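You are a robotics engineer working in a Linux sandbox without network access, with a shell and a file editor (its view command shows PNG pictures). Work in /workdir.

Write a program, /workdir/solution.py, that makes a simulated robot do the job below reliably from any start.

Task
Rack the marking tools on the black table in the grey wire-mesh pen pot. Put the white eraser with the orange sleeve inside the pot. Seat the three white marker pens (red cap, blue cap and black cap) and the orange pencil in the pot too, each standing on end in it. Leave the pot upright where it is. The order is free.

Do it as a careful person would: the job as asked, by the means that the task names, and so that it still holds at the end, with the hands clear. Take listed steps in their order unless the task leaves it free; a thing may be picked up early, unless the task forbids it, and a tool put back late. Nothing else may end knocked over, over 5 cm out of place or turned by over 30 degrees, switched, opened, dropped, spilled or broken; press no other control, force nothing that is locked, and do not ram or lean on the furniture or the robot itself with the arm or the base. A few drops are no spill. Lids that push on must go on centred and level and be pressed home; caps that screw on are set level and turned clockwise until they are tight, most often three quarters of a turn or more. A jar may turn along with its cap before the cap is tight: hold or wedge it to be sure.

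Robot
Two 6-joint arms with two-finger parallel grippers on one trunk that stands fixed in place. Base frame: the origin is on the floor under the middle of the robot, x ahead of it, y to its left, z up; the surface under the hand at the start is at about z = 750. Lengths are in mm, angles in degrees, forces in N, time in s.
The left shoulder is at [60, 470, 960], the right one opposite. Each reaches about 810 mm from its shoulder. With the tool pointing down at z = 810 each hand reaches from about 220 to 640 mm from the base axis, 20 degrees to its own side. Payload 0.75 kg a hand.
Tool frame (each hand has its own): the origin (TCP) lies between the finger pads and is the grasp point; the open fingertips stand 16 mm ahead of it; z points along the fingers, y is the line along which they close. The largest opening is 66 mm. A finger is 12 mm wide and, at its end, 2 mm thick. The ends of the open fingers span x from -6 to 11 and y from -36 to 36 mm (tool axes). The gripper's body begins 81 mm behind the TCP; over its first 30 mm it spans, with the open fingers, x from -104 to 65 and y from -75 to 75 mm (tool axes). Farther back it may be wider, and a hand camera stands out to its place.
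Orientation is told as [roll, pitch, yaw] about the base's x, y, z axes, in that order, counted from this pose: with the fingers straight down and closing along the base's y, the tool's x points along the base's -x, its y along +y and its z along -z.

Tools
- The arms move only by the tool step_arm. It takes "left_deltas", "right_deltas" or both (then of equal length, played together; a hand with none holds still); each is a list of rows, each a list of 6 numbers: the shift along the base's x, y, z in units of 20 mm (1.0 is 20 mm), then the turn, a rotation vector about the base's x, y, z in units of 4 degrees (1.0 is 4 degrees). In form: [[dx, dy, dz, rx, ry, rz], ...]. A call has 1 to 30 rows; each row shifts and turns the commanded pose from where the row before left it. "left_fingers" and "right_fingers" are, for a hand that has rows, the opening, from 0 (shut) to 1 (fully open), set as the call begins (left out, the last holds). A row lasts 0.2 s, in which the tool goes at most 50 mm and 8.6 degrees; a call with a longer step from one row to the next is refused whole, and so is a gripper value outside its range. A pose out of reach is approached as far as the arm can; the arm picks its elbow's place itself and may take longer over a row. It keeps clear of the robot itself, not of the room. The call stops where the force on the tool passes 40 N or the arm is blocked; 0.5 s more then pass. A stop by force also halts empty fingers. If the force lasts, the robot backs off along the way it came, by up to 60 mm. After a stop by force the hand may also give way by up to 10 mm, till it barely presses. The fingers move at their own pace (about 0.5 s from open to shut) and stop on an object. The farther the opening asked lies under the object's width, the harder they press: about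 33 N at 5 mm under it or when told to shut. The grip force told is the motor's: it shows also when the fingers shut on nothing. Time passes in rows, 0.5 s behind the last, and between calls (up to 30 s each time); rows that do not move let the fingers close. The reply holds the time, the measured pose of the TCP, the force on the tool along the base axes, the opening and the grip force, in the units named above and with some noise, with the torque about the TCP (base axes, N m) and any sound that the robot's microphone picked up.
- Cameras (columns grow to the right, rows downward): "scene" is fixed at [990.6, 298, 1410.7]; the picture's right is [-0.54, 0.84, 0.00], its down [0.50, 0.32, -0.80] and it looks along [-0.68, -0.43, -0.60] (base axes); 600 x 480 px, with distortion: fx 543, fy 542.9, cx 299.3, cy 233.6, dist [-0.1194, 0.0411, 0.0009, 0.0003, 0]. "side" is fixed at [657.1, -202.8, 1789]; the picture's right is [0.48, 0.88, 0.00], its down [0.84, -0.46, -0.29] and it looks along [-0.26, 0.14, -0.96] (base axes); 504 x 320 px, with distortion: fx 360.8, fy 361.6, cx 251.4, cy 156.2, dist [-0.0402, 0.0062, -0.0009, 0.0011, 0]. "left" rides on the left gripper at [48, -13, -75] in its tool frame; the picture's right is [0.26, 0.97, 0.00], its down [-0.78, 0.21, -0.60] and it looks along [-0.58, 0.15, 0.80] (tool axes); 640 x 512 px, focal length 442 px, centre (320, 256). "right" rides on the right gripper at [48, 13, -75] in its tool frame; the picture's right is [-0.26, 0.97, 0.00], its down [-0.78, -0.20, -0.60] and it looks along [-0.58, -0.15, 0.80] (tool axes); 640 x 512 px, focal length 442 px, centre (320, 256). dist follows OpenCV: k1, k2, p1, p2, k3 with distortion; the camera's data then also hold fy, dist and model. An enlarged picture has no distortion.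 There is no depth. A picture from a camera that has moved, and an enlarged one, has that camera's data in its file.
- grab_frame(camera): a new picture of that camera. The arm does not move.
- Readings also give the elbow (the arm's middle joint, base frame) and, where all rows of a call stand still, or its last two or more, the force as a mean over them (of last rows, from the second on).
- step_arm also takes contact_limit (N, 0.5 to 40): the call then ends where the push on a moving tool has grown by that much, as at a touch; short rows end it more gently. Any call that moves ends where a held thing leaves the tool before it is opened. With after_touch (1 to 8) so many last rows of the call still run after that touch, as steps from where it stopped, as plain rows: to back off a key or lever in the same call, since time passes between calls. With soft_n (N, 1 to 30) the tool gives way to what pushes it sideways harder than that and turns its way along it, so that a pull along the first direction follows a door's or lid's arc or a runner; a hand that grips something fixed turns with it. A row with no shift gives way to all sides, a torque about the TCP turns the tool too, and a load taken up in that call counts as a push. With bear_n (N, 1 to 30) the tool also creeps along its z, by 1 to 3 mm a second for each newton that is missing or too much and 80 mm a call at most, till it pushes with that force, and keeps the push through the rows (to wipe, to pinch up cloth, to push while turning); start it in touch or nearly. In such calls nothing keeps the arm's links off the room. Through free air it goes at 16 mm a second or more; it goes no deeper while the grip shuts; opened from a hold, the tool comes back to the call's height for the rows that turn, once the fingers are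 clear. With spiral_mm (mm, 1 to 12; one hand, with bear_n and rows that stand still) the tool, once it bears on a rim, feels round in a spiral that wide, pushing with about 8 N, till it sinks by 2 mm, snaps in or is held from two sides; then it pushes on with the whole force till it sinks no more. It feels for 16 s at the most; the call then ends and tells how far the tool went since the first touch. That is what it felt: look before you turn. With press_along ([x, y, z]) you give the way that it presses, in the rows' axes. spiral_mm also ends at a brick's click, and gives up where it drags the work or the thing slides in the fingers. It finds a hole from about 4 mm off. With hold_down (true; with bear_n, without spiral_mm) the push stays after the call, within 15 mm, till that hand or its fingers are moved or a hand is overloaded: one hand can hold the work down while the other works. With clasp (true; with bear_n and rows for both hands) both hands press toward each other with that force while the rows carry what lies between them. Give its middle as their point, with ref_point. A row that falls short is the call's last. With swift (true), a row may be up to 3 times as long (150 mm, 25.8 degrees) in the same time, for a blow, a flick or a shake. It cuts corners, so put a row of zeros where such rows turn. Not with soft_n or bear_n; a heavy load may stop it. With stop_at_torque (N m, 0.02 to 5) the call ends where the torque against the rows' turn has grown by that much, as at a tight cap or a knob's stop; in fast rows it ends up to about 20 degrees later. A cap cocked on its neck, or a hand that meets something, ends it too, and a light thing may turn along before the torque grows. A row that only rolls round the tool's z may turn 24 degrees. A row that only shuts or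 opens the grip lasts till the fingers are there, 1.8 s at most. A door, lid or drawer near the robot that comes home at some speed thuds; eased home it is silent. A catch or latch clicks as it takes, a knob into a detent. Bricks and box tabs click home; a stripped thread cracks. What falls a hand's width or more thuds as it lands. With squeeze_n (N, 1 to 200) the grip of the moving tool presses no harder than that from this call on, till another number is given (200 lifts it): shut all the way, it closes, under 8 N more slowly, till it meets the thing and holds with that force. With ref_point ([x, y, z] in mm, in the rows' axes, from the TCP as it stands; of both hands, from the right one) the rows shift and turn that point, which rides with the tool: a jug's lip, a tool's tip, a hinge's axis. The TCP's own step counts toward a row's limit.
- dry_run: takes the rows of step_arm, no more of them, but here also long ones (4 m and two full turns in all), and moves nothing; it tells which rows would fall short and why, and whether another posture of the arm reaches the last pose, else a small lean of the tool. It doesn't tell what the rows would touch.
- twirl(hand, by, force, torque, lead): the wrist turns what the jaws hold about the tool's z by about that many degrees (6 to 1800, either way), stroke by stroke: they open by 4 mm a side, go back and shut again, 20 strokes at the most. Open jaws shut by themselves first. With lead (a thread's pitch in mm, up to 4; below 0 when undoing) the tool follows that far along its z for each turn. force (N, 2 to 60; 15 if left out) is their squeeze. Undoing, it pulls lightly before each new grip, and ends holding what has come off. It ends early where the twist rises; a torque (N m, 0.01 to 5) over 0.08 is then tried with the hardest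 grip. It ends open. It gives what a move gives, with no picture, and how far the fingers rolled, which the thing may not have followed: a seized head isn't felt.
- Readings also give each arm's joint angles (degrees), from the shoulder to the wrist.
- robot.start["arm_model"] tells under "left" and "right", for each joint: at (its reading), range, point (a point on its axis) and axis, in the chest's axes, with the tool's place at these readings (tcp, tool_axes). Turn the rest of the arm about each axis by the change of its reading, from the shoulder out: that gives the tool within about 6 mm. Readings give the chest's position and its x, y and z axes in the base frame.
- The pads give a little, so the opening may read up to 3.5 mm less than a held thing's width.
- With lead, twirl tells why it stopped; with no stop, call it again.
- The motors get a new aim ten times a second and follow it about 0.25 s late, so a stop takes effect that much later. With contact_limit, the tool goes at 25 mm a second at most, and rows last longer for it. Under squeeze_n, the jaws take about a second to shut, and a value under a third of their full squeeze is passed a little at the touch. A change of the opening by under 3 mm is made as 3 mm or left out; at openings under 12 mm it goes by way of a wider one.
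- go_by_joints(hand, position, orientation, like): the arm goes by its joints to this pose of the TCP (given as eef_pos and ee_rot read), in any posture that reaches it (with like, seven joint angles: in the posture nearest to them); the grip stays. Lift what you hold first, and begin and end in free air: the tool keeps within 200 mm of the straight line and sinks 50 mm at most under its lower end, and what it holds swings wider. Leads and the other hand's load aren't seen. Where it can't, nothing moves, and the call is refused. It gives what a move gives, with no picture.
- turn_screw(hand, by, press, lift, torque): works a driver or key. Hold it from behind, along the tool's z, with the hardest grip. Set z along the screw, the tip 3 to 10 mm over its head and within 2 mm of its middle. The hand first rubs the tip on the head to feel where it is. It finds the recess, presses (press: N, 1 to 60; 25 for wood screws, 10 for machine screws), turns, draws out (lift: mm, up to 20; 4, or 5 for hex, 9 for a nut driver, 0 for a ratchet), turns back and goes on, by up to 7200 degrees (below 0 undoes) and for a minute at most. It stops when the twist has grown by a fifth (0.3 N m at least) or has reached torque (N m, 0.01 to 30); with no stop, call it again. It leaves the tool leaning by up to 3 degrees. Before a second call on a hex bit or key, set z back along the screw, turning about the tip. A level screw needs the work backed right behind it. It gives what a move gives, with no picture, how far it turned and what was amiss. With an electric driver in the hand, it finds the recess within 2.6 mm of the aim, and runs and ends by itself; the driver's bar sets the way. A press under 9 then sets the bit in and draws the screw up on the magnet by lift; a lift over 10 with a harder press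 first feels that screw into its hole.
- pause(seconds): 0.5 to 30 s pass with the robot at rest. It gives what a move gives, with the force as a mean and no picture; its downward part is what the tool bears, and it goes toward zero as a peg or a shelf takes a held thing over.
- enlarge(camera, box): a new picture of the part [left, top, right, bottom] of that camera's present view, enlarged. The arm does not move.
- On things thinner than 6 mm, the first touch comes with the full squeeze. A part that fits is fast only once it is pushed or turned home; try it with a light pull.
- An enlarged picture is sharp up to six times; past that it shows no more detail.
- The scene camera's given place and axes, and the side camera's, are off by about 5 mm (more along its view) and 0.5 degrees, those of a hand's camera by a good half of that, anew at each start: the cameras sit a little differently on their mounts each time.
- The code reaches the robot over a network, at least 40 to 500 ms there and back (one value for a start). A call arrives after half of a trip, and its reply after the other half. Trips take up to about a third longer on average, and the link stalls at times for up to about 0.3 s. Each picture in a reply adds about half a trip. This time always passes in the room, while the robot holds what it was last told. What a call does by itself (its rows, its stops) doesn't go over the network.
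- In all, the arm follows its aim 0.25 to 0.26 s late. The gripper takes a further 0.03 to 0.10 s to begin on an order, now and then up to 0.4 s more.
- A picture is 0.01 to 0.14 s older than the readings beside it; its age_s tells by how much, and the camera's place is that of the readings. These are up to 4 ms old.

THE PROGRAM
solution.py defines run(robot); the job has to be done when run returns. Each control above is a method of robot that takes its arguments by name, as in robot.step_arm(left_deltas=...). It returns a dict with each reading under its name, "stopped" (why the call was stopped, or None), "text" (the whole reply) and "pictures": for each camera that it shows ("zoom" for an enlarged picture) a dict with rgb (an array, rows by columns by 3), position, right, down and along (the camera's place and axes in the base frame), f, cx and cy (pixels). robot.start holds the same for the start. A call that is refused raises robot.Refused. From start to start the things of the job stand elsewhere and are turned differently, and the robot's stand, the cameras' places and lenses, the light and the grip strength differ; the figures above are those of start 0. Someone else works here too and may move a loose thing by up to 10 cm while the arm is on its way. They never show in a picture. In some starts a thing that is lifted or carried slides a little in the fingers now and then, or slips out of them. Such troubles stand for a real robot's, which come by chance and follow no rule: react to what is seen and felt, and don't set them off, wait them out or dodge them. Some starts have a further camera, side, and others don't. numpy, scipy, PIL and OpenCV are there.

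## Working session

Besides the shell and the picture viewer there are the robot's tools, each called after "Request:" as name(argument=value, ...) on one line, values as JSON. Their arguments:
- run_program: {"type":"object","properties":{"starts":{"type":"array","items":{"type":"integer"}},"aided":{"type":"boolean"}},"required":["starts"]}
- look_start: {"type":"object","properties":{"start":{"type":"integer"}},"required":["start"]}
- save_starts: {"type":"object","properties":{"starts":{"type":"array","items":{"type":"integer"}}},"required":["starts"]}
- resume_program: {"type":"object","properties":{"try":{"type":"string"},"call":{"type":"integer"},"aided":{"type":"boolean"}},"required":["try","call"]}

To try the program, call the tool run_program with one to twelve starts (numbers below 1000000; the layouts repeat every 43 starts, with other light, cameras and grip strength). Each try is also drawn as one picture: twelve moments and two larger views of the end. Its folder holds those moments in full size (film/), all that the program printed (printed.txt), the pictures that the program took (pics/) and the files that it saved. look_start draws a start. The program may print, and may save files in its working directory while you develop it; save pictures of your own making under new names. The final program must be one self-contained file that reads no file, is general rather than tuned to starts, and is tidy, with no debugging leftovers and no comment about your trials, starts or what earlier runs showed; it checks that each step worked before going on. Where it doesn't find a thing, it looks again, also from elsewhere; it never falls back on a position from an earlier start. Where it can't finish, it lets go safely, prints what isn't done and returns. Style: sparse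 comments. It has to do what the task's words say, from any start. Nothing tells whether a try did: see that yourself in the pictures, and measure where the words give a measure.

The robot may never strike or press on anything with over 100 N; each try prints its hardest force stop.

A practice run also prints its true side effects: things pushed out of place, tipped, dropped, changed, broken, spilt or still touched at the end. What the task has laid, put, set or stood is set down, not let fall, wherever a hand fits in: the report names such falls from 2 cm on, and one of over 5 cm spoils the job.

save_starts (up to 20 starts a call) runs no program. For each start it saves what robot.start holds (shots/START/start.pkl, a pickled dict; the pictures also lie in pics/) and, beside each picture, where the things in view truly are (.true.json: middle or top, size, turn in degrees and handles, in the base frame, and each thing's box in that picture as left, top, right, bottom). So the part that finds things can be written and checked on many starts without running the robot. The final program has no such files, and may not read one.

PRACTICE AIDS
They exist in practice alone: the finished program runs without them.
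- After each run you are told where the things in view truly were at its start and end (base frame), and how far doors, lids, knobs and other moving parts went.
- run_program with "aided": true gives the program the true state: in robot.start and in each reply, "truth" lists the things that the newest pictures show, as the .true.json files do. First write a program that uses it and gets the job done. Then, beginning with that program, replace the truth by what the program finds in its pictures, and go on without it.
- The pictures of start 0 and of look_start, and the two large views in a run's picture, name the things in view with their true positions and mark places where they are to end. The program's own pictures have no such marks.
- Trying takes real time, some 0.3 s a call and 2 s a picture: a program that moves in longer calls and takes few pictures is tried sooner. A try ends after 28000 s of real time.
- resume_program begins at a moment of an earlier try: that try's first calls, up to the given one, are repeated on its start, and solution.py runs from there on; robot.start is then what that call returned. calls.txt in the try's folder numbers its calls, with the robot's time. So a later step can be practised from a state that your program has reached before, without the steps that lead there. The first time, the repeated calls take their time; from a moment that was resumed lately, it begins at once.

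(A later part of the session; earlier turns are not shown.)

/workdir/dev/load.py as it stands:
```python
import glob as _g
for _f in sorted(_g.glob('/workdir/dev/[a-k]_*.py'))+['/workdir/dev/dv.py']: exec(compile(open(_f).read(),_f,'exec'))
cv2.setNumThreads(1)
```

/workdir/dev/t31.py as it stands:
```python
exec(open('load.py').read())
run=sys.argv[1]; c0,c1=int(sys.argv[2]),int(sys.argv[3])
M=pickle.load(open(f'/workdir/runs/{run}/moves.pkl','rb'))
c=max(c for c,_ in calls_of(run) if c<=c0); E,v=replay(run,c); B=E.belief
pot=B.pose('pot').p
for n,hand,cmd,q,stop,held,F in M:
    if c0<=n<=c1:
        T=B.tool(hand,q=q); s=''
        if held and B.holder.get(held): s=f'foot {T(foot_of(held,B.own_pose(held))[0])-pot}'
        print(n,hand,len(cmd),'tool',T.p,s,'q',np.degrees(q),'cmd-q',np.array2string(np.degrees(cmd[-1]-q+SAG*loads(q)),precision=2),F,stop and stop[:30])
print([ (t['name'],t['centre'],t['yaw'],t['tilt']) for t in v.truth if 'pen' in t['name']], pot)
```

View /workdir/runs/013_start17/film.png

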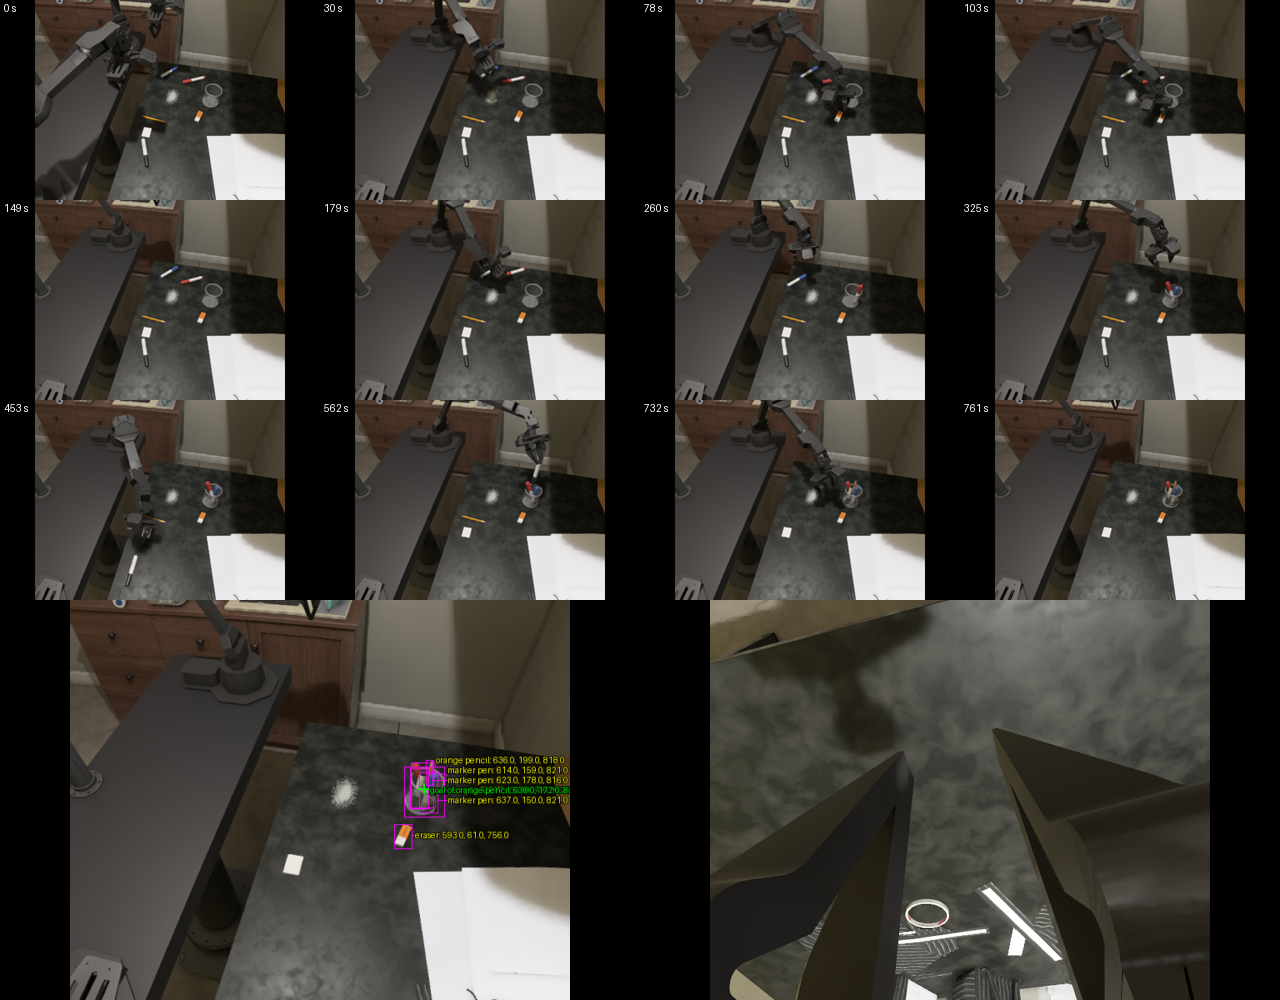

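```bash
cd /workdir/dev && sed -n 1,140p ../runs/013_start17/dbg.txt | cut -c1-230; python3 t31.py 013_start17 28 45
```

```text
[1] jump left
[2] jump right
lay pencil [362.8  16.6 753.6]
lay red marker [532.8 319.3 759. ]
lay blue marker [381.8 349.9 759. ]
lay pot [631.3 180.7 750. ]
lay black marker [ 351.9 -120.9  759. ]
lay eraser [580.   74.8 756. ]
[3] t=4 scene: bla[-12.3  37.5   0. ] m0.78; blu[-0.2  0.7  0. ] m0.90; era[1.  1.2 0. ] m0.87; pen[0.5 0.  0.6] m0.97; pot[-0.4 -0.7 -0. ] m0.59; red[ 1.  -0.1  0. ] m0.94
[5] t=4 side: bla[-13.2  36.5  -0. ] m0.72; blu[-1.2 -1.8 -0. ] m0.89; era[-0.3 -0.9  0. ] m0.83; pen[-0.3 -1.5  0.6] m0.83; red[-0.5 -2.8  0. ] m0.95
===== eraser
plan left cost 3.8 lay slant -102 tool [570.  63. 773.] az -112 cpu 17
[6] travel left [-24.  -8. 110.  -0.  68.   0.] err 0.3
[7] t=25 left: pot[-0.3 -2.2 -0. ] m0.67; red[ 1.7 -2.4  0. ] m0.92
[8] travel left [-48.  19.  94.  21.  67. -90.] err 0.3
[9] t=30 left: blu[ 1.7 -0.5  0. ] m0.79; red[ 1.9 -2.3  0. ] m0.87
[11] travel left [  1.  19.  93. -23.  68.  97.] err 0.6
[12] t=39 left: bla[-10.2  39.4  -0. ] m0.64; era[3.5 1.  0.1] m0.54; pot[ 2.1  0.6 -0.1] m0.35; red[ 3.8 -0.7  0. ] m0.90
[14] travel left [  1.  11.  99. -45.  65. -84.] err 0.4
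[15] t=51 left: blu[2.7 0.7 0. ] m0.85; red[ 3.5 -0.6  0. ] m0.87
[18] travel left [-47.  11. 101.  42.  64.  92.] err 0.2
[19] t=67 left: pot[ 1.5  0.5 -0.1] m0.55; red[ 2.9 -1.2  0. ] m0.89
[20] travel left [-30.  42.  50.  -8.  80.  41.] err 0.2
[21] t=73 left: era[3.8 0.3 0.1] m0.68; pot[ 2.2  0.9 -0.1] m0.13
[22] travel left [-36.  57.  44.  -8.  57.  79.] err 1.9
[23] go [574.  64. 834.] miss 1.9 off [ 1.1 -1.4  0.4] w 37.9 F [-27.3, 19.3, 0.6]
[24] t=78 left: era[3.8 0.3 0.1] m0.70
[27] go [574.  64. 792.] miss 0.6 off [ 0.3  0.5 -0.2] w 37.9 F [17.7, -14.8, -7.4]
[28] t=83 left: era[3.8 0.2 0. ] m0.58
[33] go [574.  64. 783.] miss 4.3 off [ 2.9 -2.1  3.6] w 37.9 F [2.2, -1.4, -5.3]
[40] touch 3.3 Fz 6.6
[41] grip 0 -> 0.0 tool [576.7  62.  780.8] lowest 763.8
[42] grip 38 -> 37.7 tool [575.6  63.3 776.7] lowest 753.3
the fingers missed the eraser
!!!!! RECOVER 42
[44] go [574.  64. 834.] miss 4.2 off [-0.1  1.2 -6.6] w 37.9 F [-3.4, 1.7, -8.8]
===== eraser
plan left cost 6.0 lay slant -102 tool [574.  64. 773.] az -111 cpu 22
[46] travel left [-30.  42.  51.  -8.  80.  40.] err 0.3
lay eraser [596.9  61.1 755.7]
[47] t=112 left: era[ 3.8  0.1 -0. ] m0.73; pot[ 2.5  1.2 -0.1] m0.18
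plan none
[48] travel left [-37.  33.  82.  -2.  40.   5.] err 0.3
[49] t=115 left: era[ 3.9 -0.  -0. ] m0.76; pot[ 2.6  1.1 -0. ] m0.00
there is no way to take the eraser now
!!!!! RECOVER 49
===== red marker
plan left cost 0.0 pot slant 50 tool [483. 279. 767.] az 30 cpu 23
[52] travel left [-29.  22.  93.   8.  61. -59.] err 0.4
[53] t=123 left: blu[2.  0.4 0. ] m0.62; red[ 3.1 -0.6  0. ] m0.89
[54] travel left [ -39.   28.  108.   57.   45. -109.] err 0.2
[55] go [483. 278. 827.] miss 0.7 off [-0.1  0.3 -1.1] w 34.1 F [11.9, -8.5, -7.2]
[56] t=127 left: red[ 3.1 -0.6  0. ] m0.88
[57] go [483. 278. 785.] miss 0.7 off [-0.6  0.1  0.5] w 34.1 F [-1.6, 1.3, 5.9]
[58] t=129 left: red[ 3.1 -0.5  0. ] m0.85
[59] go [483. 279. 777.] miss 1.0 off [-0.8 -0.3 -0.8] w 34.1 F [-1.1, -1.0, 5.7]
[62] touch 2.4 Fz 8.3
[63] grip 0 -> 19.2 tool [484.3 278.6 769.8] lowest 752.4
[64] go [484. 279. 790.] miss 2.7 off [-1.3  1.1 -3.4] w 19.2 F [11.6, -7.7, -10.4]
[65] STOP stopped in row 7 (left hand): the held thing left the tool; the commanded pose is now the measured one
[65] TEXT ['stopped in row 7 (left hand): the held thing left the tool; the commanded pose is now the measured one']
the left arm stopped: stopped in row 7 (left hand): the held thing left the tool; the commanded pose is now the measured one
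!!!!! RECOVER 65
[67] go [483. 278. 827.] miss 0.4 off [ 0.  -0.4  0.2] w 0.0 F [-7.8, 4.7, 0.1]
===== red marker
[70] jump left
[70] travel left [  8. -26. 111.   0.  95.   8.] err 0.6
[71] t=150 scene: bla[-10.   37.3   0. ] m0.79; blu[1.9 0.7 0. ] m0.90; era[3.7 0.5 0. ] m0.86; pen[ 3.  -0.2  0.6] m0.97; pot[ 2.   0.6 -0.1] m0.60
lay red marker [523.1 302.9 759. ]
[71] t=150 scene: red[3.4 0.1 0. ] m0.94
plan left cost 0.0 pot slant 50 tool [473. 273. 767.] az 31 cpu 28
[72] travel left [-30.  21.  95.   8.  61. -62.] err 0.3
[73] t=160 left: blu[1.9 0.6 0. ] m0.66; red[ 3.1 -0.  -0. ] m0.89
[74] travel left [ -40.   28.  108.   55.   47. -110.] err 0.4
[75] go [473. 272. 827.] miss 0.5 off [ 0.2 -0.3  0.5] w 33.6 F [-9.4, 10.1, 3.7]
[76] t=164 left: red[ 3.1 -0.1  0. ] m0.88
[77] go [473. 272. 785.] miss 1.0 off [-0.8  0.5  0. ] w 33.6 F [-6.3, 3.0, 5.6]
[78] t=166 left: red[ 3.  -0.1 -0. ] m0.86
[79] go [473. 272. 777.] miss 0.4 off [ 0.4 -0.  -0.2] w 33.6 F [1.6, -3.7, 4.6]
[84] touch 2.4 Fz 9.3
[85] STOP stopped in row 1 (left hand): the force on the tool passed its limit at 40 N (the readings are from after the stop); the commanded pose is now the measured one
[86] grip 0 -> 19.2 tool [475.2 271.4 770. ] lowest 752.7
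[87] go [475. 271. 790.] miss 4.6 off [ 2.5 -1.4  5.9] w 19.2 F [12.2, -8.3, -11.1]
[88] go [473. 272. 827.] miss 4.0 off [ 2.  -1.   5.3] w 19.2 F [10.4, -8.6, -8.9]
[89] pursue n=316 score 0.70 red[ 3.1  0.8 -0.8] az-146 el0 (T yaw-146 tilt1 z813) moved [-1.4  0.8 -2.3] 1deg le:0.66/0.9 sc:0.55/0.8 si:0.90/0.8
[89] t=179 left: red[ 3.4  0.9 -0.8] az-146 el0 (T yaw-146 tilt1 z813) m0.72
[90] t=179 scene: blu[1.1 0.4 0. ] m0.15; pot[ 2.  -0.1 -0.1] m0.69; red[ 3.5  0.1 -1.9] az-146 el0 (T yaw-146 tilt1 z813) m0.92
[91] t=179 side: blu[-0.   1.8  0. ] m0.88; pot[ 0.7  2.1 -0.3] m0.42; red[ 2.1  1.7 -1.8] az-146 el0 (T yaw-146 tilt1 z813) m0.90
[94] jump left
[94] travel left [ -17.   38.   53.  -40.   55. -120.] err 1.1
[95] pursue n=361 score 0.44 red[1.8 2.6 1.2] az111 el89 (T yaw-19 tilt90 z904) moved [-1.4 -0.8 -1.8] 1deg le:0.05/0.9 sc:0.87/0.9 si:0.31/0.2
[95] t=190 left: pot[ 0.8  2.3 -0.3] m0.44
[96] t=190 scene: pot[ 0.7  2.2 -0.2] m0.55; red[ 2.   4.6 -0.8] az111 el89 (T yaw-19 tilt90 z904) m0.88
[97] t=190 side: era[1.6 1.9 0. ] m0.78
lower pot cost 0.1 foot [22.5 -5.   0.2] top [ 22.5  -5.  135.2] az -59
[99] go [ 643.  175. 1025.] miss 1.0 off [-0.1 -1.  -0.4] w 19.2 F [-27.2, 9.1, -6.3]
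[103] go [643. 175. 993.] miss 1.9 off [0.2 0.2 3.1] w 19.2 F [-8.9, 2.9, -6.2]
[104] t=200 left: pot[ 1.1  2.2 -0.2] m0.46
[105] pursue n=316 score 0.43 red[2.1 2.9 0.1] az-102 el89 (T yaw-83 tilt89 z871) moved [ 0.8 -2.4  3.9] 1deg le:0.15/0.9 sc:0.85/0.9 si:-0.08/0.2
[105] t=200 left: pot[ 1.2  2.3 -0.2] m0.51
[106] t=200 scene: era[ 1.7  1.8 -0. ] m0.90; pot[ 1.3  2.1 -0.2] m0.51; red[ 2.2  3.7 -0.6] az-124 el89 (T yaw-83 tilt89 z871) m0.88
[107] t=200 side: era[ 1.8  1.8 -0. ] m0.78
[109] go [643. 177. 961.] miss 2.0 off [0.7 1.2 1.4] w 19.2 F [-4.7, 2.0, 3.7]
[110] go [649. 177. 924.] miss 1.3 off [-1.3  0.4  0.1] w 19.2 F [3.5, -1.4, 6.1]
[111] t=207 left: pot[ 1.5  2.1 -0.2] m0.04
[112] pursue n=361 score 0.48 red[2.6 2.4 0.2] az-47 el90 (T yaw-53 tilt89 z799) moved [ 0.4 -0.9  0.2] 0deg le:0.33/0.8 sc:0.79/0.9 si:0.03/0.2
[112] t=207 left: pot[ 1.7  2.1 -0.2] m0.07; red[2.6 2.5 0.4] az-43 el89 (T yaw-53 tilt89 z799) m0.34
[113] t=207 scene: era[ 1.8  1.4 -0.1] m0.79; pot[ 1.7  1.9 -0.2] m0.51; red[2.6 2.2 0.3] az-52 el90 (T yaw-53 tilt89 z799) m0.79
[114] t=207 side: era[ 1.9  1.4 -0.1] m0.78
[116] go [648. 178. 891.] miss 1.2 off [-0.1  0.5 -1.9] w 19.2 F [8.9, -1.2, 2.0]
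[117] go [648. 178. 878.] miss 2.4 off [ 0.5 -0.6  3.7] w 19.2 F [1.3, 0.2, 5.0]
[118] grip 27 -> 27.1 tool [648.  178.2 878.4] lowest 865.5
[119] go [648. 178. 903.] miss 3.1 off [-1.2  0.1 -4.7] w 27.1 F [-2.9, 0.9, -7.2]
[120] go [ 643.  175. 1033.] miss 2.7 off [ 0.7 -0.2 -4.4] w 27.1 F [0.8, 0.5, -8.7]
[122] travel left [-27.  29.  67.  -2.  69.   5.] err 0.3
[123] t=232 left: pot[ 1.6  2.2 -0.2] m0.54
[124] t=232 scene: pot[ 1.9  1.8 -0.3] m0.53
[125] t=232 side: pot[ 1.9  2.3 -0.4] m0.43
[123] pursue n=1 score 0.64 red[2.3 2.8 1. ] az167 el90 (T yaw-57 tilt90 z754) moved [ 2.   0.7 -1.7] 0deg le:0.67/1.0 sc:0.68/1.0 si:0.22/0.1
[123] pursue n=2063 score 0.64 red[2.3 2.8 1. ] az167 el90 (T yaw-57 tilt90 z754) moved [ 2.   0.7 -1.7] 0deg le:0.67/1.0 sc:0.68/1.0 si:0.22/0.1
   TRUE pen pot [630.0, 172.0, 799.0] yaw -138.0 tilt 0 [750.0, 848.0]
   TRUE marker pen [24. -6. 22.] yaw -57.0 tilt 90 [754.0, 889.0]
===== blue marker
plan left cost 0.1 pot slant 50 tool [347. 294. 767.] az 52 cpu 39
[126] travel left [-39.   5. 118.  10.  58. -93.] err 0.4
[127] t=243 left: blu[0.3 1.9 0. ] m0.81
[128] travel left [ -53.   21.  122.   44.   60. -132.] err 0.3
[129] go [347. 294. 827.] miss 1.6 off [-1.1  0.6 -1.8] w 34.1 F [-2.2, 5.8, -5.2]
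[130] t=247 left: 
lay blue marker [327.9 256.6 759.3]
[131] t=247 scene: blu[ 1.8 -1.2  0. ] m0.87
the blue marker isn't where it was
!!!!! RECOVER 131
[133] go [347. 294. 827.] miss 0.7 off [-0.5 -0.1 -0.7] w 34.1 F [0.7, -2.0, -8.5]
===== blue marker
plan left cost 0.2 pot slant 50 tool [365. 302. 767.] az -129 cpu 40
[136] travel left [-20.   9. 112. -13.  63. 118.] err 0.2
[137] t=264 left: blu[ 1.   0.3 -0.1] m0.81; pen[1.  1.9 0.7] m0.38
[138] travel left [ -9.  27. 110. -38.  70. 146.] err 0.4
[139] go [364. 304. 827.] miss 1.2 off [ 1.1  0.4 -0.4] w 34.1 F [-14.5, 3.2, 3.2]
29 left 3 tool [576.   62.5 786.9]  q [-36.3  61.   45.3  -7.9  51.5  79.3] cmd-q [-0.2   0.96 -0.01 -0.15  0.11 -0.42] [-22.3, 17.1, 2.9] None
30 left 3 tool [575.9  61.9 784.4]  q [-36.4  61.   45.7  -7.9  50.6  78.8] cmd-q [-0.17  0.79  0.75  0.09  0.02 -0.08] [-0.9, 2.2, 2.8] None
31 left 3 tool [572.4  63.8 780.8]  q [-36.4  61.2  45.9  -7.9  51.5  79. ] cmd-q [ 0.21 -0.4   0.94 -0.21 -0.44  0.32] [16.5, -12.4, -1.5] None
32 left 4 tool [573.8  65.1 780.3]  q [-36.1  61.   46.3  -8.3  51.   79.7] cmd-q [ 0.01 -1.04  0.73  0.22 -0.55 -0.3 ] [16.6, -13.2, -3.6] None
33 left 4 tool [577.2  61.3 786.2]  q [-36.4  61.1  45.3  -7.7  50.8  78.9] cmd-q [-0.1  -1.17  0.41 -0.01 -0.48 -0.13] [2.2, -1.4, -5.3] None
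34 left 5 tool [574.8  61.4 778.1]  q [-36.4  61.3  46.4  -8.1  49.5  79.4] cmd-q [ 0.24  1.2   0.13 -0.02  0.23  0.03] [-2.8, 1.6, 4.8] None
35 left 2 tool [575.5  63.6 776.8]  q [-36.2  61.6  46.1  -8.   50.   79.2] cmd-q [ 0.15  1.21 -0.38  0.25  0.44 -0.18] [-12.9, 8.1, 4.1] None
36 left 2 tool [574.8  64.1 775.9]  q [-36.3  61.6  46.2  -7.9  50.1  79.4] cmd-q [-0.22  1.34 -0.05  0.21  0.35 -0.14] [-14.5, 11.7, 5.2] None
37 left 2 tool [575.5  62.2 776. ]  q [-36.3  61.9  45.6  -8.2  50.2  79.4] cmd-q [-0.25  1.23  0.16  0.04 -0.39 -0.34] [-12.5, 10.8, 6.9] None
38 left 2 tool [575.6  61.5 776. ]  q [-36.4  61.7  46.1  -8.1  49.5  79.3] cmd-q [-0.19 -0.77  0.48  0.3   0.14 -0.38] [26.2, -19.5, -4.2] None
39 left 3 tool [574.2  62.8 775.7]  q [-36.4  61.6  46.1  -7.8  50.   78.8] cmd-q [0.25 0.37 0.49 0.09 0.13 0.12] [-13.2, 8.4, -0.4] None
40 left 2 tool [574.9  62.8 775.9]  q [-36.4  61.5  46.3  -7.9  49.6  79. ] cmd-q [ 0.28  1.21  0.3  -0.24  0.12  0.46] [-3.0, 1.6, 6.6] None
41 left 4 tool [576.5  61.8 779.9]  q [-36.3  61.3  46.1  -8.   49.6  79.3] cmd-q [ 0.24  1.43  0.53 -0.13  0.14  0.16] [-4.1, 3.0, 6.9] None
42 left 4 tool [575.4  63.1 775.9]  q [-36.3  61.7  46.1  -8.   49.8  79.3] cmd-q [ 0.22  1.09  0.56 -0.2  -0.08  0.08] [-16.8, 11.1, 4.8] None
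43 left 4 tool [575.4  63.1 775.9]  q [-36.3  61.7  46.1  -8.   49.8  79.3] cmd-q [ 0.22  1.09  0.56 -0.2  -0.08  0.08] [-15.2, 10.2, 5.1] None
44 left 9 tool [574.2  65.  826.1]  q [-36.3  57.5  44.1  -7.3  56.8  78.5] cmd-q [ 0.19 -1.68 -0.09 -0.14  0.03  0.07] [-3.4, 1.7, -8.8] None
45 right 4 tool [ 279.7 -500.4 1076.7]  q [ -7.8 -25.4 111.6  -0.1  94.6  -7.7] cmd-q [ 0.02  0.03  0.04  0.11 -0.05 -0.08] [0.5, 0.6, 0.7] None
[('pen pot', [630.0, 172.0, 799.0], -138.0, 0), ('marker pen', [531.0, 308.0, 759.0], -150.0, 0), ('marker pen', [383.0, 338.0, 759.0], 51.0, 0), ('marker pen', [365.0, -163.0, 759.0], -68.0, 0), ('orange pencil', [363.0, 10.0, 753.0], 174.0, 0)] [632.2 173.  749.9]
```

```bash
cd /workdir/dev && cat e_kin.py g_arm.py f_belief.py
```

```text
# ---------------------------------------------------------------- arm geometry

UPPER, FORE, HAND, BEND = 305.9, 300.0, 199.7, rad(11.25)
SIDE = {"left": 1, "right": -1}
SHOULDER = {hand: vec(60, 470 * side, 960) for hand, side in SIDE.items()}
LEAST = np.radians([-170, -98, 39, -168, 16, -168])
MOST = np.radians([170, 66, 165, 168, 121, 168])
EASY = np.radians([10, 10, 20, 25, 20, 25])


def chain(hand, q):
    """Elbow, wrist and tool pose."""
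    waist = rot_z(q[0])
    elbow = SHOULDER[hand] + UPPER * (waist @ rot_y(q[1] + BEND)[:, 2])
    fore = waist @ rot_y(q[1] + q[2])
    wrist = elbow + FORE * fore[:, 2]
    R = fore @ rot_z(q[3]) @ rot_y(q[4]) @ rot_z(q[5])
    return elbow, wrist, Pose(wrist + HAND * R[:, 2], R)


def solve(hand, tool):
    x, y, z = tool.p - HAND * tool.R[:, 2] - SHOULDER[hand]
    d = math.sqrt(x * x + y * y + z * z)
    if not 60 < d < UPPER + FORE:
        return None
    waist, line = math.atan2(y, x), math.atan2(math.hypot(x, y), z)
    above = math.acos((UPPER ** 2 + d * d - FORE ** 2) / (2 * UPPER * d))
    below = math.acos((FORE ** 2 + d * d - UPPER ** 2) / (2 * FORE * d))
    M = (rot_z(waist) @ rot_y(line + below)).T @ tool.R
    return vec(waist, line - above - BEND, above + below + BEND, math.atan2(M[1, 2], M[0, 2]),
               math.atan2(math.hypot(M[0, 2], M[1, 2]), M[2, 2]), math.atan2(M[2, 1], -M[2, 0]))


def awkwardness(q):
    """Grows near the joints' limits, a stretched elbow and a straight wrist."""
    room = -1 if q is None else np.minimum(q - LEAST, MOST - q)
    return math.inf if np.min(room) < 0 else float((np.maximum(1 - room / EASY, 0) ** 2).sum())


def loads(q):
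    """The levers by which gravity bends each joint."""
    sp, cp = math.sin(q[1] + q[2]), math.cos(q[1] + q[2])
    s4, c4, s5, c5 = math.sin(q[3]), math.cos(q[3]), math.sin(q[4]), math.cos(q[4])
    shoulder = 0.95 * math.sin(q[1] + BEND) + 0.7 * sp + 0.4 * (cp * c4 * s5 + sp * c5)
    return vec(0, shoulder, sp, -sp * s4 * s5, cp * s5 + c4 * sp * c5, 0)


def pointing(azimuth, tilt):
    return rot_z(azimuth) @ rot_y(-tilt) @ DOWN


def finger_points(opening):
    z = vec(16, 11, 6, 1, -4, -9, -14, -20, -26, -33, -42, -50, -58)
    x0, x1, y0, y1 = (np.interp(-z, -FINGER[:, 0], FINGER[:, k]) for k in range(1, 5))
    return np.vstack([np.c_[x, side * (opening / 2 + y), z, 0 * z]
                      for side in (-1, 1) for x in (x0, (x0 + x1) / 2, x1) for y in (y0, y1)])


def finger_balls(opening):
    return np.array([(2, side * (opening / 2 + y), z, r) for side in (-1, 1)
                     for y, z, r in ((2, 10, 7), (6, -4, 12), (13, -24, 19), (17, -48, 27))])


def body_balls(hand):
    rail = [(0, y, -88, 23) for y in np.linspace(-60, 60, 7)]
    return np.array(rail + [(50, -13 * SIDE[hand], -79, 15), (-52, 0, -112, 30), (-80, 0, -112, 32),
                            (0, 0, -125, 40), (0, 0, -160, 42), (0, 0, -200, 50)])


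def link_balls(hand, q):
    elbow, wrist, _ = chain(hand, q)
    t = np.linspace(0, 0.86, 7)[:, None]
    return np.c_[elbow + t * (wrist - elbow), np.full(len(t), 40)]


# ---------------------------------------------------------------- moving

SAG = np.radians([0, 1.0, 0.35, 0.46, 0.3, 0])
PLAY = np.radians([0.15, 0.95, 0.4, 0.18, 0.2, 0.18])
FULL_OPENING = 66.0
PARKED = {hand: solve(hand, Pose((280, 500 * side, 1080), DOWN)) for hand, side in SIDE.items()}


class Setback(Exception):
    pass


def eased(count):
    t = np.arange(1, count + 1) / count
    return t * t * (3 - 2 * t)


def between(start, goal, lift, t):
    """A way between two postures, on which the shoulder rises by lift."""
    return start + t * t * (3 - 2 * t) * (goal - start) - vec(0, lift * math.sin(math.pi * t), 0, 0, 0, 0)


class Arms:
    """Drives the arms by their joints, allowing for their sag and for the friction that makes them lag."""

    def __init__(self, robot, belief):
        self.robot, self.belief = robot, belief
        self.read, self.opening, self.borne, self.adrift = {}, {}, {}, set(HANDS)
        self.note(robot.start)
        self.command = {hand: chain(hand, q - SAG * loads(q))[2] for hand, q in belief.q.items()}
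        for hand in HANDS:
            belief.mount[hand] = self.read[hand].inv() @ View(robot.start["pictures"][hand], hand).told

    def note(self, reply):
        for hand in HANDS:
            R = Rotation.from_euler("xyz", reply[hand + "_ee_rot"], degrees=True).as_matrix() @ DOWN
            self.read[hand], self.opening[hand] = Pose(reply[hand + "_eef_pos"], R), reply[hand + "_gripper_width"]
            self.borne[hand] = reply[hand + "_ft_force"][2]
            q = solve(hand, self.read[hand])
            if q is not None:
                self.belief.arm_at(hand, q)

    def jump(self, hand, q):
        """A free move by the robot's own planner, after which the commanded pose is known exactly."""
        tool, side = chain(hand, q)[2], -SIDE[hand]
        like = np.degrees([side * q[0], q[1], 0, q[2], side * q[3], q[4], side * q[5]])
        angles = Rotation.from_matrix(tool.R @ DOWN).as_euler("xyz", degrees=True)
        reply = self.robot.go_by_joints(hand=hand, position=tool.p.tolist(), orientation=angles.tolist(), like=like.tolist())
        self.note(reply)
        self.command[hand] = self.read[hand] if reply["stopped"] else tool
        if not reply["stopped"]:
            self.adrift.discard(hand)

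    def send(self, hand, tools, opening=None):
        """Plays commanded poses; returns why the arm stopped, if it did."""
        rows, last = [], self.command[hand]
        for tool in tools:
            d = tool.minus(last)
            parts = int(max(norm(d[:3]) / 48, norm(d[3:]) / rad(8.4))) + 1
            rows += [(np.r_[d[:3] / 20, np.degrees(d[3:]) / 4] / parts).tolist()] * parts
            last = tool
        fingers = {} if opening is None else {hand + "_fingers": min(opening / FULL_OPENING, 1.0)}
        for first in range(0, len(rows), 30):
            reply = self.robot.step_arm(**{hand + "_deltas": rows[first:first + 30]}, **fingers)
            self.note(reply)
            if reply["stopped"]:
                self.command[hand] = self.read[hand]
                self.adrift.add(hand)
                return reply["stopped"]
        self.command[hand] = last
        return None

    def follow(self, hand, path, opening=None):
        """Takes the joints along these readings."""
        q, aim = self.belief.q[hand], solve(hand, self.command[hand])
        lead = np.zeros(6) if aim is None else aim - q + SAG * loads(q)
        tools = []
        for goal in path:
            step, q = goal - q, goal
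            inside = np.clip(lead, -PLAY, PLAY)
            excess = (lead - inside) * math.exp(-norm(step) / rad(25)) * ((lead - inside) * step > -1e-7)
            lead = np.clip(inside + 15 * step, -PLAY, PLAY) + excess
            tools.append(chain(hand, q - SAG * loads(q) + lead)[2])
        return self.send(hand, tools, opening)

    def swing(self, hand, goal, lift, slowness=1.0, opening=None):
        """Moves through the joints' own space; returns why it stopped, if it did."""
        q = self.belief.q[hand]
        tools = [chain(hand, between(q, goal, lift, t))[2] for t in np.linspace(0, 1, 9)]
        steps = np.array([b.minus(a) for a, b in zip(tools, tools[1:])])
        size = np.maximum(norm(steps[:, :3], axis=1) / 26, norm(steps[:, 3:], axis=1) / rad(5.5)).sum()
        return self.follow(hand, [between(q, goal, lift, t) for t in eased(int(slowness * size) + 3)], opening)

    def line(self, hand, goal, pace=12.0):
        """Moves the tool straight to a true pose; returns why it stopped, if it did."""
        start = self.belief.tool(hand)
        d = goal.minus(start)
        count = int(max(norm(d[:3]), 150 * norm(d[3:])) / pace) + 2
        path = [self.belief.joints(hand, start.toward(goal, t)) for t in eased(count)]
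        if any(q is None for q in path):
            raise Setback(f"the {hand} arm can't go straight there")
        return self.follow(hand, path)

    def go(self, hand, goal, within=4.0, points=((0, 0, 10),), pace=12.0):
        """Moves straight and corrects until these points of the tool frame are near their goals; returns the miss."""
        miss = math.inf
        for attempt in range(5):
            stopped = self.line(hand, goal, pace / (1 + attempt))
            if stopped and "force" not in stopped:
                raise Setback(f"the {hand} arm stopped: {stopped}")
            off = self.belief.tool(hand)(points) - goal(points)
            before, miss = miss, norm(off * (1, 1, 0.6), axis=1).max()
            high = off[:, 2].min()
            held_up = high > 4 and self.borne[hand] > 15 or high > 7 and attempt > 1 and miss > 0.7 * before
            if miss < within or held_up and not stopped:
                break
        return miss

    def touch_down(self, hand, goal):
        """Sinks the last millimetres in small steps, until the table bears the fingers, and then eases off."""
        self.line(hand, goal.moved(3.5 * UP), 3)
        touch = max(10, self.borne[hand] + 3.5)
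        for _ in range(6):
            height, before = self.belief.tool(hand).p[2] - goal.p[2], self.command[hand]
            if height < -2 or self.line(hand, goal.moved((height - 2) * UP), 3):
                break
            if self.borne[hand] > touch:
                self.send(hand, [before])
                break

    def rest(self, hand):
        self.send(hand, [self.command[hand]] * 4)

    def grip(self, hand, opening):
        """A stop by force halts the fingers too, so the order is then given again."""
        for _ in range(3):
            if not self.send(hand, [self.command[hand]] * 4, opening):
                break
        return self.opening[hand]



# ---------------------------------------------------------------- what is known

# Joint offsets, base shift, give of the joints under load, and the camera's seat on the hand.
ARM_DOUBT = np.r_[np.radians([0.7, 0.6, 0.6, 2.4, 2.4, 2.4]), 7, 7, 4, np.radians([0, 0.3, 0.3, 0.2, 0.2, 0]),
                  2.2, 2.2, 3.5, np.radians([0.25] * 3)]
ARM_FLEX = np.radians([0, 0, 0, 0.2, 0.15, 0])
ARM_SLACK = spread(0.8, 0.8, 1.0, 0.2, 0.2, 0.15)
CAMERA_DOUBT = spread(8, 8, 8, 0.7, 0.7, 0.7)


def on_table(name, reach, turn):
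    return spread(reach, reach, 0.2, 0.1, 0.1, 0 if name == "pot" else turn)


class Belief:
    """One Gaussian over the errors of arms and cameras and over the poses of the things."""

    def __init__(self):
        sizes = {hand: len(ARM_DOUBT) for hand in HANDS}
        sizes.update(dict.fromkeys([hand + " slack" for hand in HANDS] + ["scene", "side"] + list(SHAPES), 6))
        ends = np.cumsum(list(sizes.values()))
        self.slot = {key: np.arange(end - size, end) for (key, size), end in zip(sizes.items(), ends)}
        self.x, self.P = np.zeros(ends[-1]), np.zeros((ends[-1],) * 2)
        self.base, self.holder, self.q, self.mount = {}, {}, {}, {}
        for hand in HANDS:
            self.reset(hand, np.diag(ARM_DOUBT ** 2))
            self.reset(hand + " slack", ARM_SLACK)
        for camera in ("scene", "side"):
            self.reset(camera, CAMERA_DOUBT)

    def reset(self, key, cov):
        k = self.slot[key]
        self.x[k], self.P[k], self.P[:, k] = 0, 0, 0
        self.P[np.ix_(k, k)] = cov

    def loosen(self, key, cov):
        self.P[np.ix_(self.slot[key], self.slot[key])] += cov

    def arm_at(self, hand, q):
        keep = math.exp(-norm(q - self.q.get(hand, q)) / rad(40))
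        k = self.slot[hand + " slack"]
        self.x[k] *= keep
        self.P[k] *= keep
        self.P[:, k] *= keep
        self.loosen(hand + " slack", (1 - keep ** 2) * ARM_SLACK)
        self.q[hand] = q

    def put(self, name, pose, cov, hand=None):
        """Starts a thing afresh: in the room, or in the tool frame of a hand."""
        self.base[name], self.holder[name] = pose, hand
        self.reset(name, cov)

    def drop(self, name):
        self.base.pop(name, None)
        self.holder.pop(name, None)

    def bend(self, hand, q, x):
        k = x[self.slot[hand]]
        return k[:6] + (ARM_FLEX + k[9:15]) * loads(q)

    def tool(self, hand, x=None, q=None):
        """Where the tool truly is at these joint readings."""
        x, q = self.x if x is None else x, self.q[hand] if q is None else q
        slack = x[self.slot[hand + " slack"]]
        return chain(hand, q + self.bend(hand, q, x))[2].moved(x[self.slot[hand][6:9]] + slack[:3], slack[3:])

    def joints(self, hand, tool):
        """The joint readings at which the tool is truly there."""
        slack = self.x[self.slot[hand + " slack"]]
        q = solve(hand, tool.moved(-self.x[self.slot[hand][6:9]] - slack[:3], -slack[3:]))
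        return None if q is None else q - self.bend(hand, q, self.x)

    def camera(self, view, x=None):
        x = self.x if x is None else x
        error = x[self.slot[view.camera][-6:]]
        if view.camera not in HANDS:
            return view.told.moved(error[:3], error[3:])
        return self.tool(view.camera, x) @ self.mount[view.camera] @ Pose(error[:3], rot_of(error[3:]))

    def own_pose(self, name, x=None):
        d = (self.x if x is None else x)[self.slot[name]]
        return self.base[name].moved(d[:3], d[3:])

    def pose(self, name, x=None):
        hand = self.holder[name]
        return self.tool(hand, x) @ self.own_pose(name, x) if hand else self.own_pose(name, x)

    def balls(self, skip=()):
        return {name: placed(SHAPES[name].balls, self.pose(name)) for name in self.base
                if name != "pot" and name not in skip}

    def apparent(self, view, names):
        """The slots that bear on these things in this view, and their poses in it as those change."""
        carriers = {view.camera} | {self.holder[name] for name in names if self.holder[name]}
        keys = sorted(carriers) + [hand + " slack" for hand in HANDS if hand in carriers] + list(names)
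        k = np.concatenate([self.slot[key] for key in keys])
        k = k[np.diag(self.P)[k] > 0]

        def place(d):
            x = self.x.copy()
            x[k] += d
            back = view.pose @ self.camera(view, x).inv()
            return [back @ self.pose(name, x) for name in names]

        return k, place

    def doubt(self, view, name):
        """The covariance of a thing's pose as this view would show it."""
        k, place = self.apparent(view, [name])
        here = place(np.zeros(len(k)))[0]
        J = np.array([place(1e-4 * e)[0].minus(here) for e in np.eye(len(k))]).T / 1e-4
        return J @ self.P[np.ix_(k, k)] @ J.T

    def learn(self, view, found, limit=40):
        """Takes in the things found in a view, unless that strains what is known beyond the limit."""
        k, place = self.apparent(view, list(found))
        before = self.P[np.ix_(k, k)]
        d, after, strain = fit([(view, name) for name in found], place, before, (3, 4, 2.5), list(found.values()))
        if strain > limit:
            return False
        scale = np.sqrt(np.diag(before))
        gain = np.linalg.solve(before / np.outer(scale, scale), self.P[k] / scale[:, None]).T / scale
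        self.x += gain @ d
        self.P -= gain @ (before - after) @ gain.T
        self.P = (self.P + self.P.T) / 2
        view.pose = self.camera(view)
        return True
```

```bash
cd /workdir/dev && grep -n -E "bla|=====|plan|lay " ../runs/013_start21/dbg.txt | cut -c1-200 | awk 'NR<14 || /black|bla\[/' | head -90
```

```text
3:lay black marker [ 742.6 -651.8  759. ]
4:[3] t=4 scene: bla[ 308.  -275.8   -0. ] m0.54
6:===== eraser
7:lay black marker [ 770.5 -656.6  754.5]
8:[6] t=4 scene: bla[ 333.7 -281.    -0. ] m0.59
10:lay pencil [ 385.8 -138.6  753.8]
11:lay blue marker [477.7  83.6 759.6]
13:lay red marker [550.4 141.2 759.1]
14:lay pot [497.1 -99.4 748. ]
16:[9] t=4 scene: bla[ 334.8 -283.5   -0. ] m0.60
25:lay eraser [ 592.3 -217.6  755.9]
27:plan right cost 4.7 stand slant 48 tool [ 588. -243.  767.] az 80 cpu 36
29:lay red marker [550.1 102.9 757.2]
156:[161] t=350 left: bla[ 331.4 -252.    -0. ] m0.33; pot[-0.6  2.4 -0.2] m0.43; red[ 0.6  2.6 -0.6] az78 el90 (T yaw16 tilt90 z868) m0.75
159:[166] t=357 left: bla[ 331.2 -253.3   -0. ] m0.35; pot[-0.6  2.3 -0.2] m0.24; red[ 0.7  2.7 -0.6] az-25 el90 (T yaw-24 tilt89 z798) m0.67
198:[205] t=447 scene: bla[ 331.8 -253.6   -0. ] m0.28; blu[-0.7  2.8 -0.8] az-30 el89 (T yaw-2 tilt90 z901) m0.66
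228:===== black marker
231:lay black marker [ 781.6 -531.1  757.1]
232:[230] t=503 right: bla[ 342.3 -159.4   -0. ] m0.71
235:[232] t=507 right: bla[ 342.3 -159.6   -0. ] m0.52
238:[235] t=511 right: bla[ 342.6 -159.6   -0. ] m0.53
240:[241] t=519 right: bla[ 342.7 -159.5   -0. ] m0.28
245:the fingers missed the black marker
248:===== black marker
251:[258] t=546 right: bla[ 342.1 -158.7   -0. ] m0.27
254:lay black marker [ 797.8 -522.4  759.1]
255:[261] t=550 right: bla[ 360.  -150.6   -0. ] m0.31
256:the black marker isn't where it was
259:===== black marker
262:[266] t=558 right: bla[ 362.7 -151.3   -0.1] m0.36
265:lay black marker [ 785.1 -531.6  759.6]
266:[269] t=563 right: bla[ 348.1 -159.3    0. ] m0.28
267:the black marker isn't where it was
270:===== black marker
275:[276] t=576 right: bla[ 347.5 -159.2   -0. ] m0.15
278:[280] t=586 right: bla[ 347.3 -160.4   -0. ] m0.29
280:[284] t=592 right: bla[ 347.4 -161.    -0. ] m0.07
285:the fingers missed the black marker
288:===== black marker
291:lay black marker [ 743.2 -638.3  759. ]
292:[305] t=630 scene: bla[ 308.6 -257.8   -0. ] m0.48
298:the black marker isn't where it was
300:===== black marker
303:lay black marker [ 806.5 -518.2  759. ]
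304:[313] t=655 scene: bla[ 370.5 -148.3   -0. ] m0.50
309:[317] t=669 right: bla[ 371.6 -150.3   -0. ] m0.26
312:lay black marker [ 863.6 -507.   757.2]
313:[320] t=674 right: bla[ 436.3 -130.7   -0. ] m0.48
314:the black marker isn't where it was
317:===== black marker
320:[325] t=683 right: bla[ 408.7 -141.5   -0. ] m0.28
323:[327] t=686 right: bla[ 411.2 -140.5   -0. ] m0.44
324:there is no way to take the black marker now
347:[355] t=735 scene: bla[ 412.2 -140.4   -0. ] m0.39
356:lay black marker [ 828.8 -521.   759. ]
357:[359] t=740 scene: bla[ 388.9 -149.9   -0. ] m0.39
369:[368] t=751 scene: bla[ 389.2 -149.8   -0. ] m0.41
406:===== black marker
409:[392] t=802 right: bla[ 389.3 -149.4    0. ] m0.48
410:there is no way to take the black marker now
412:===== black marker
415:[396] t=808 right: bla[ 389.6 -149.5   -0. ] m0.47
416:there is no way to take the black marker now
418:===== black marker
421:[400] t=814 right: bla[ 389.8 -149.5   -0. ] m0.47
422:there is no way to take the black marker now
424:===== black marker
427:[404] t=820 right: bla[ 390.1 -149.6   -0. ] m0.46
428:there is no way to take the black marker now
430:===== black marker
433:lay black marker [ 814.9 -527.2  757.9]
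434:[408] t=826 right: bla[ 376.6 -154.7   -0. ] m0.52
437:[410] t=829 right: bla[ 377.  -154.4   -0. ] m0.46
438:there is no way to take the black marker now
440:===== black marker
443:lay black marker [ 842.1 -517.3  757.6]
444:[414] t=835 right: bla[ 402.3 -145.6   -0. ] m0.45
447:[416] t=838 right: bla[ 403.5 -145.1   -0. ] m0.47
448:there is no way to take the black marker now
450:===== black marker
453:[420] t=844 right: bla[ 404.5 -144.9   -0. ] m0.45
454:there is no way to take the black marker now
458:Not done: the black marker isn't in the pot.
459:cpu 137 calls 424 pictures 133 attempts {'eraser': 2, 'pencil': 1, 'red marker': 1, 'blue marker': 1, 'black marker': 14}
```

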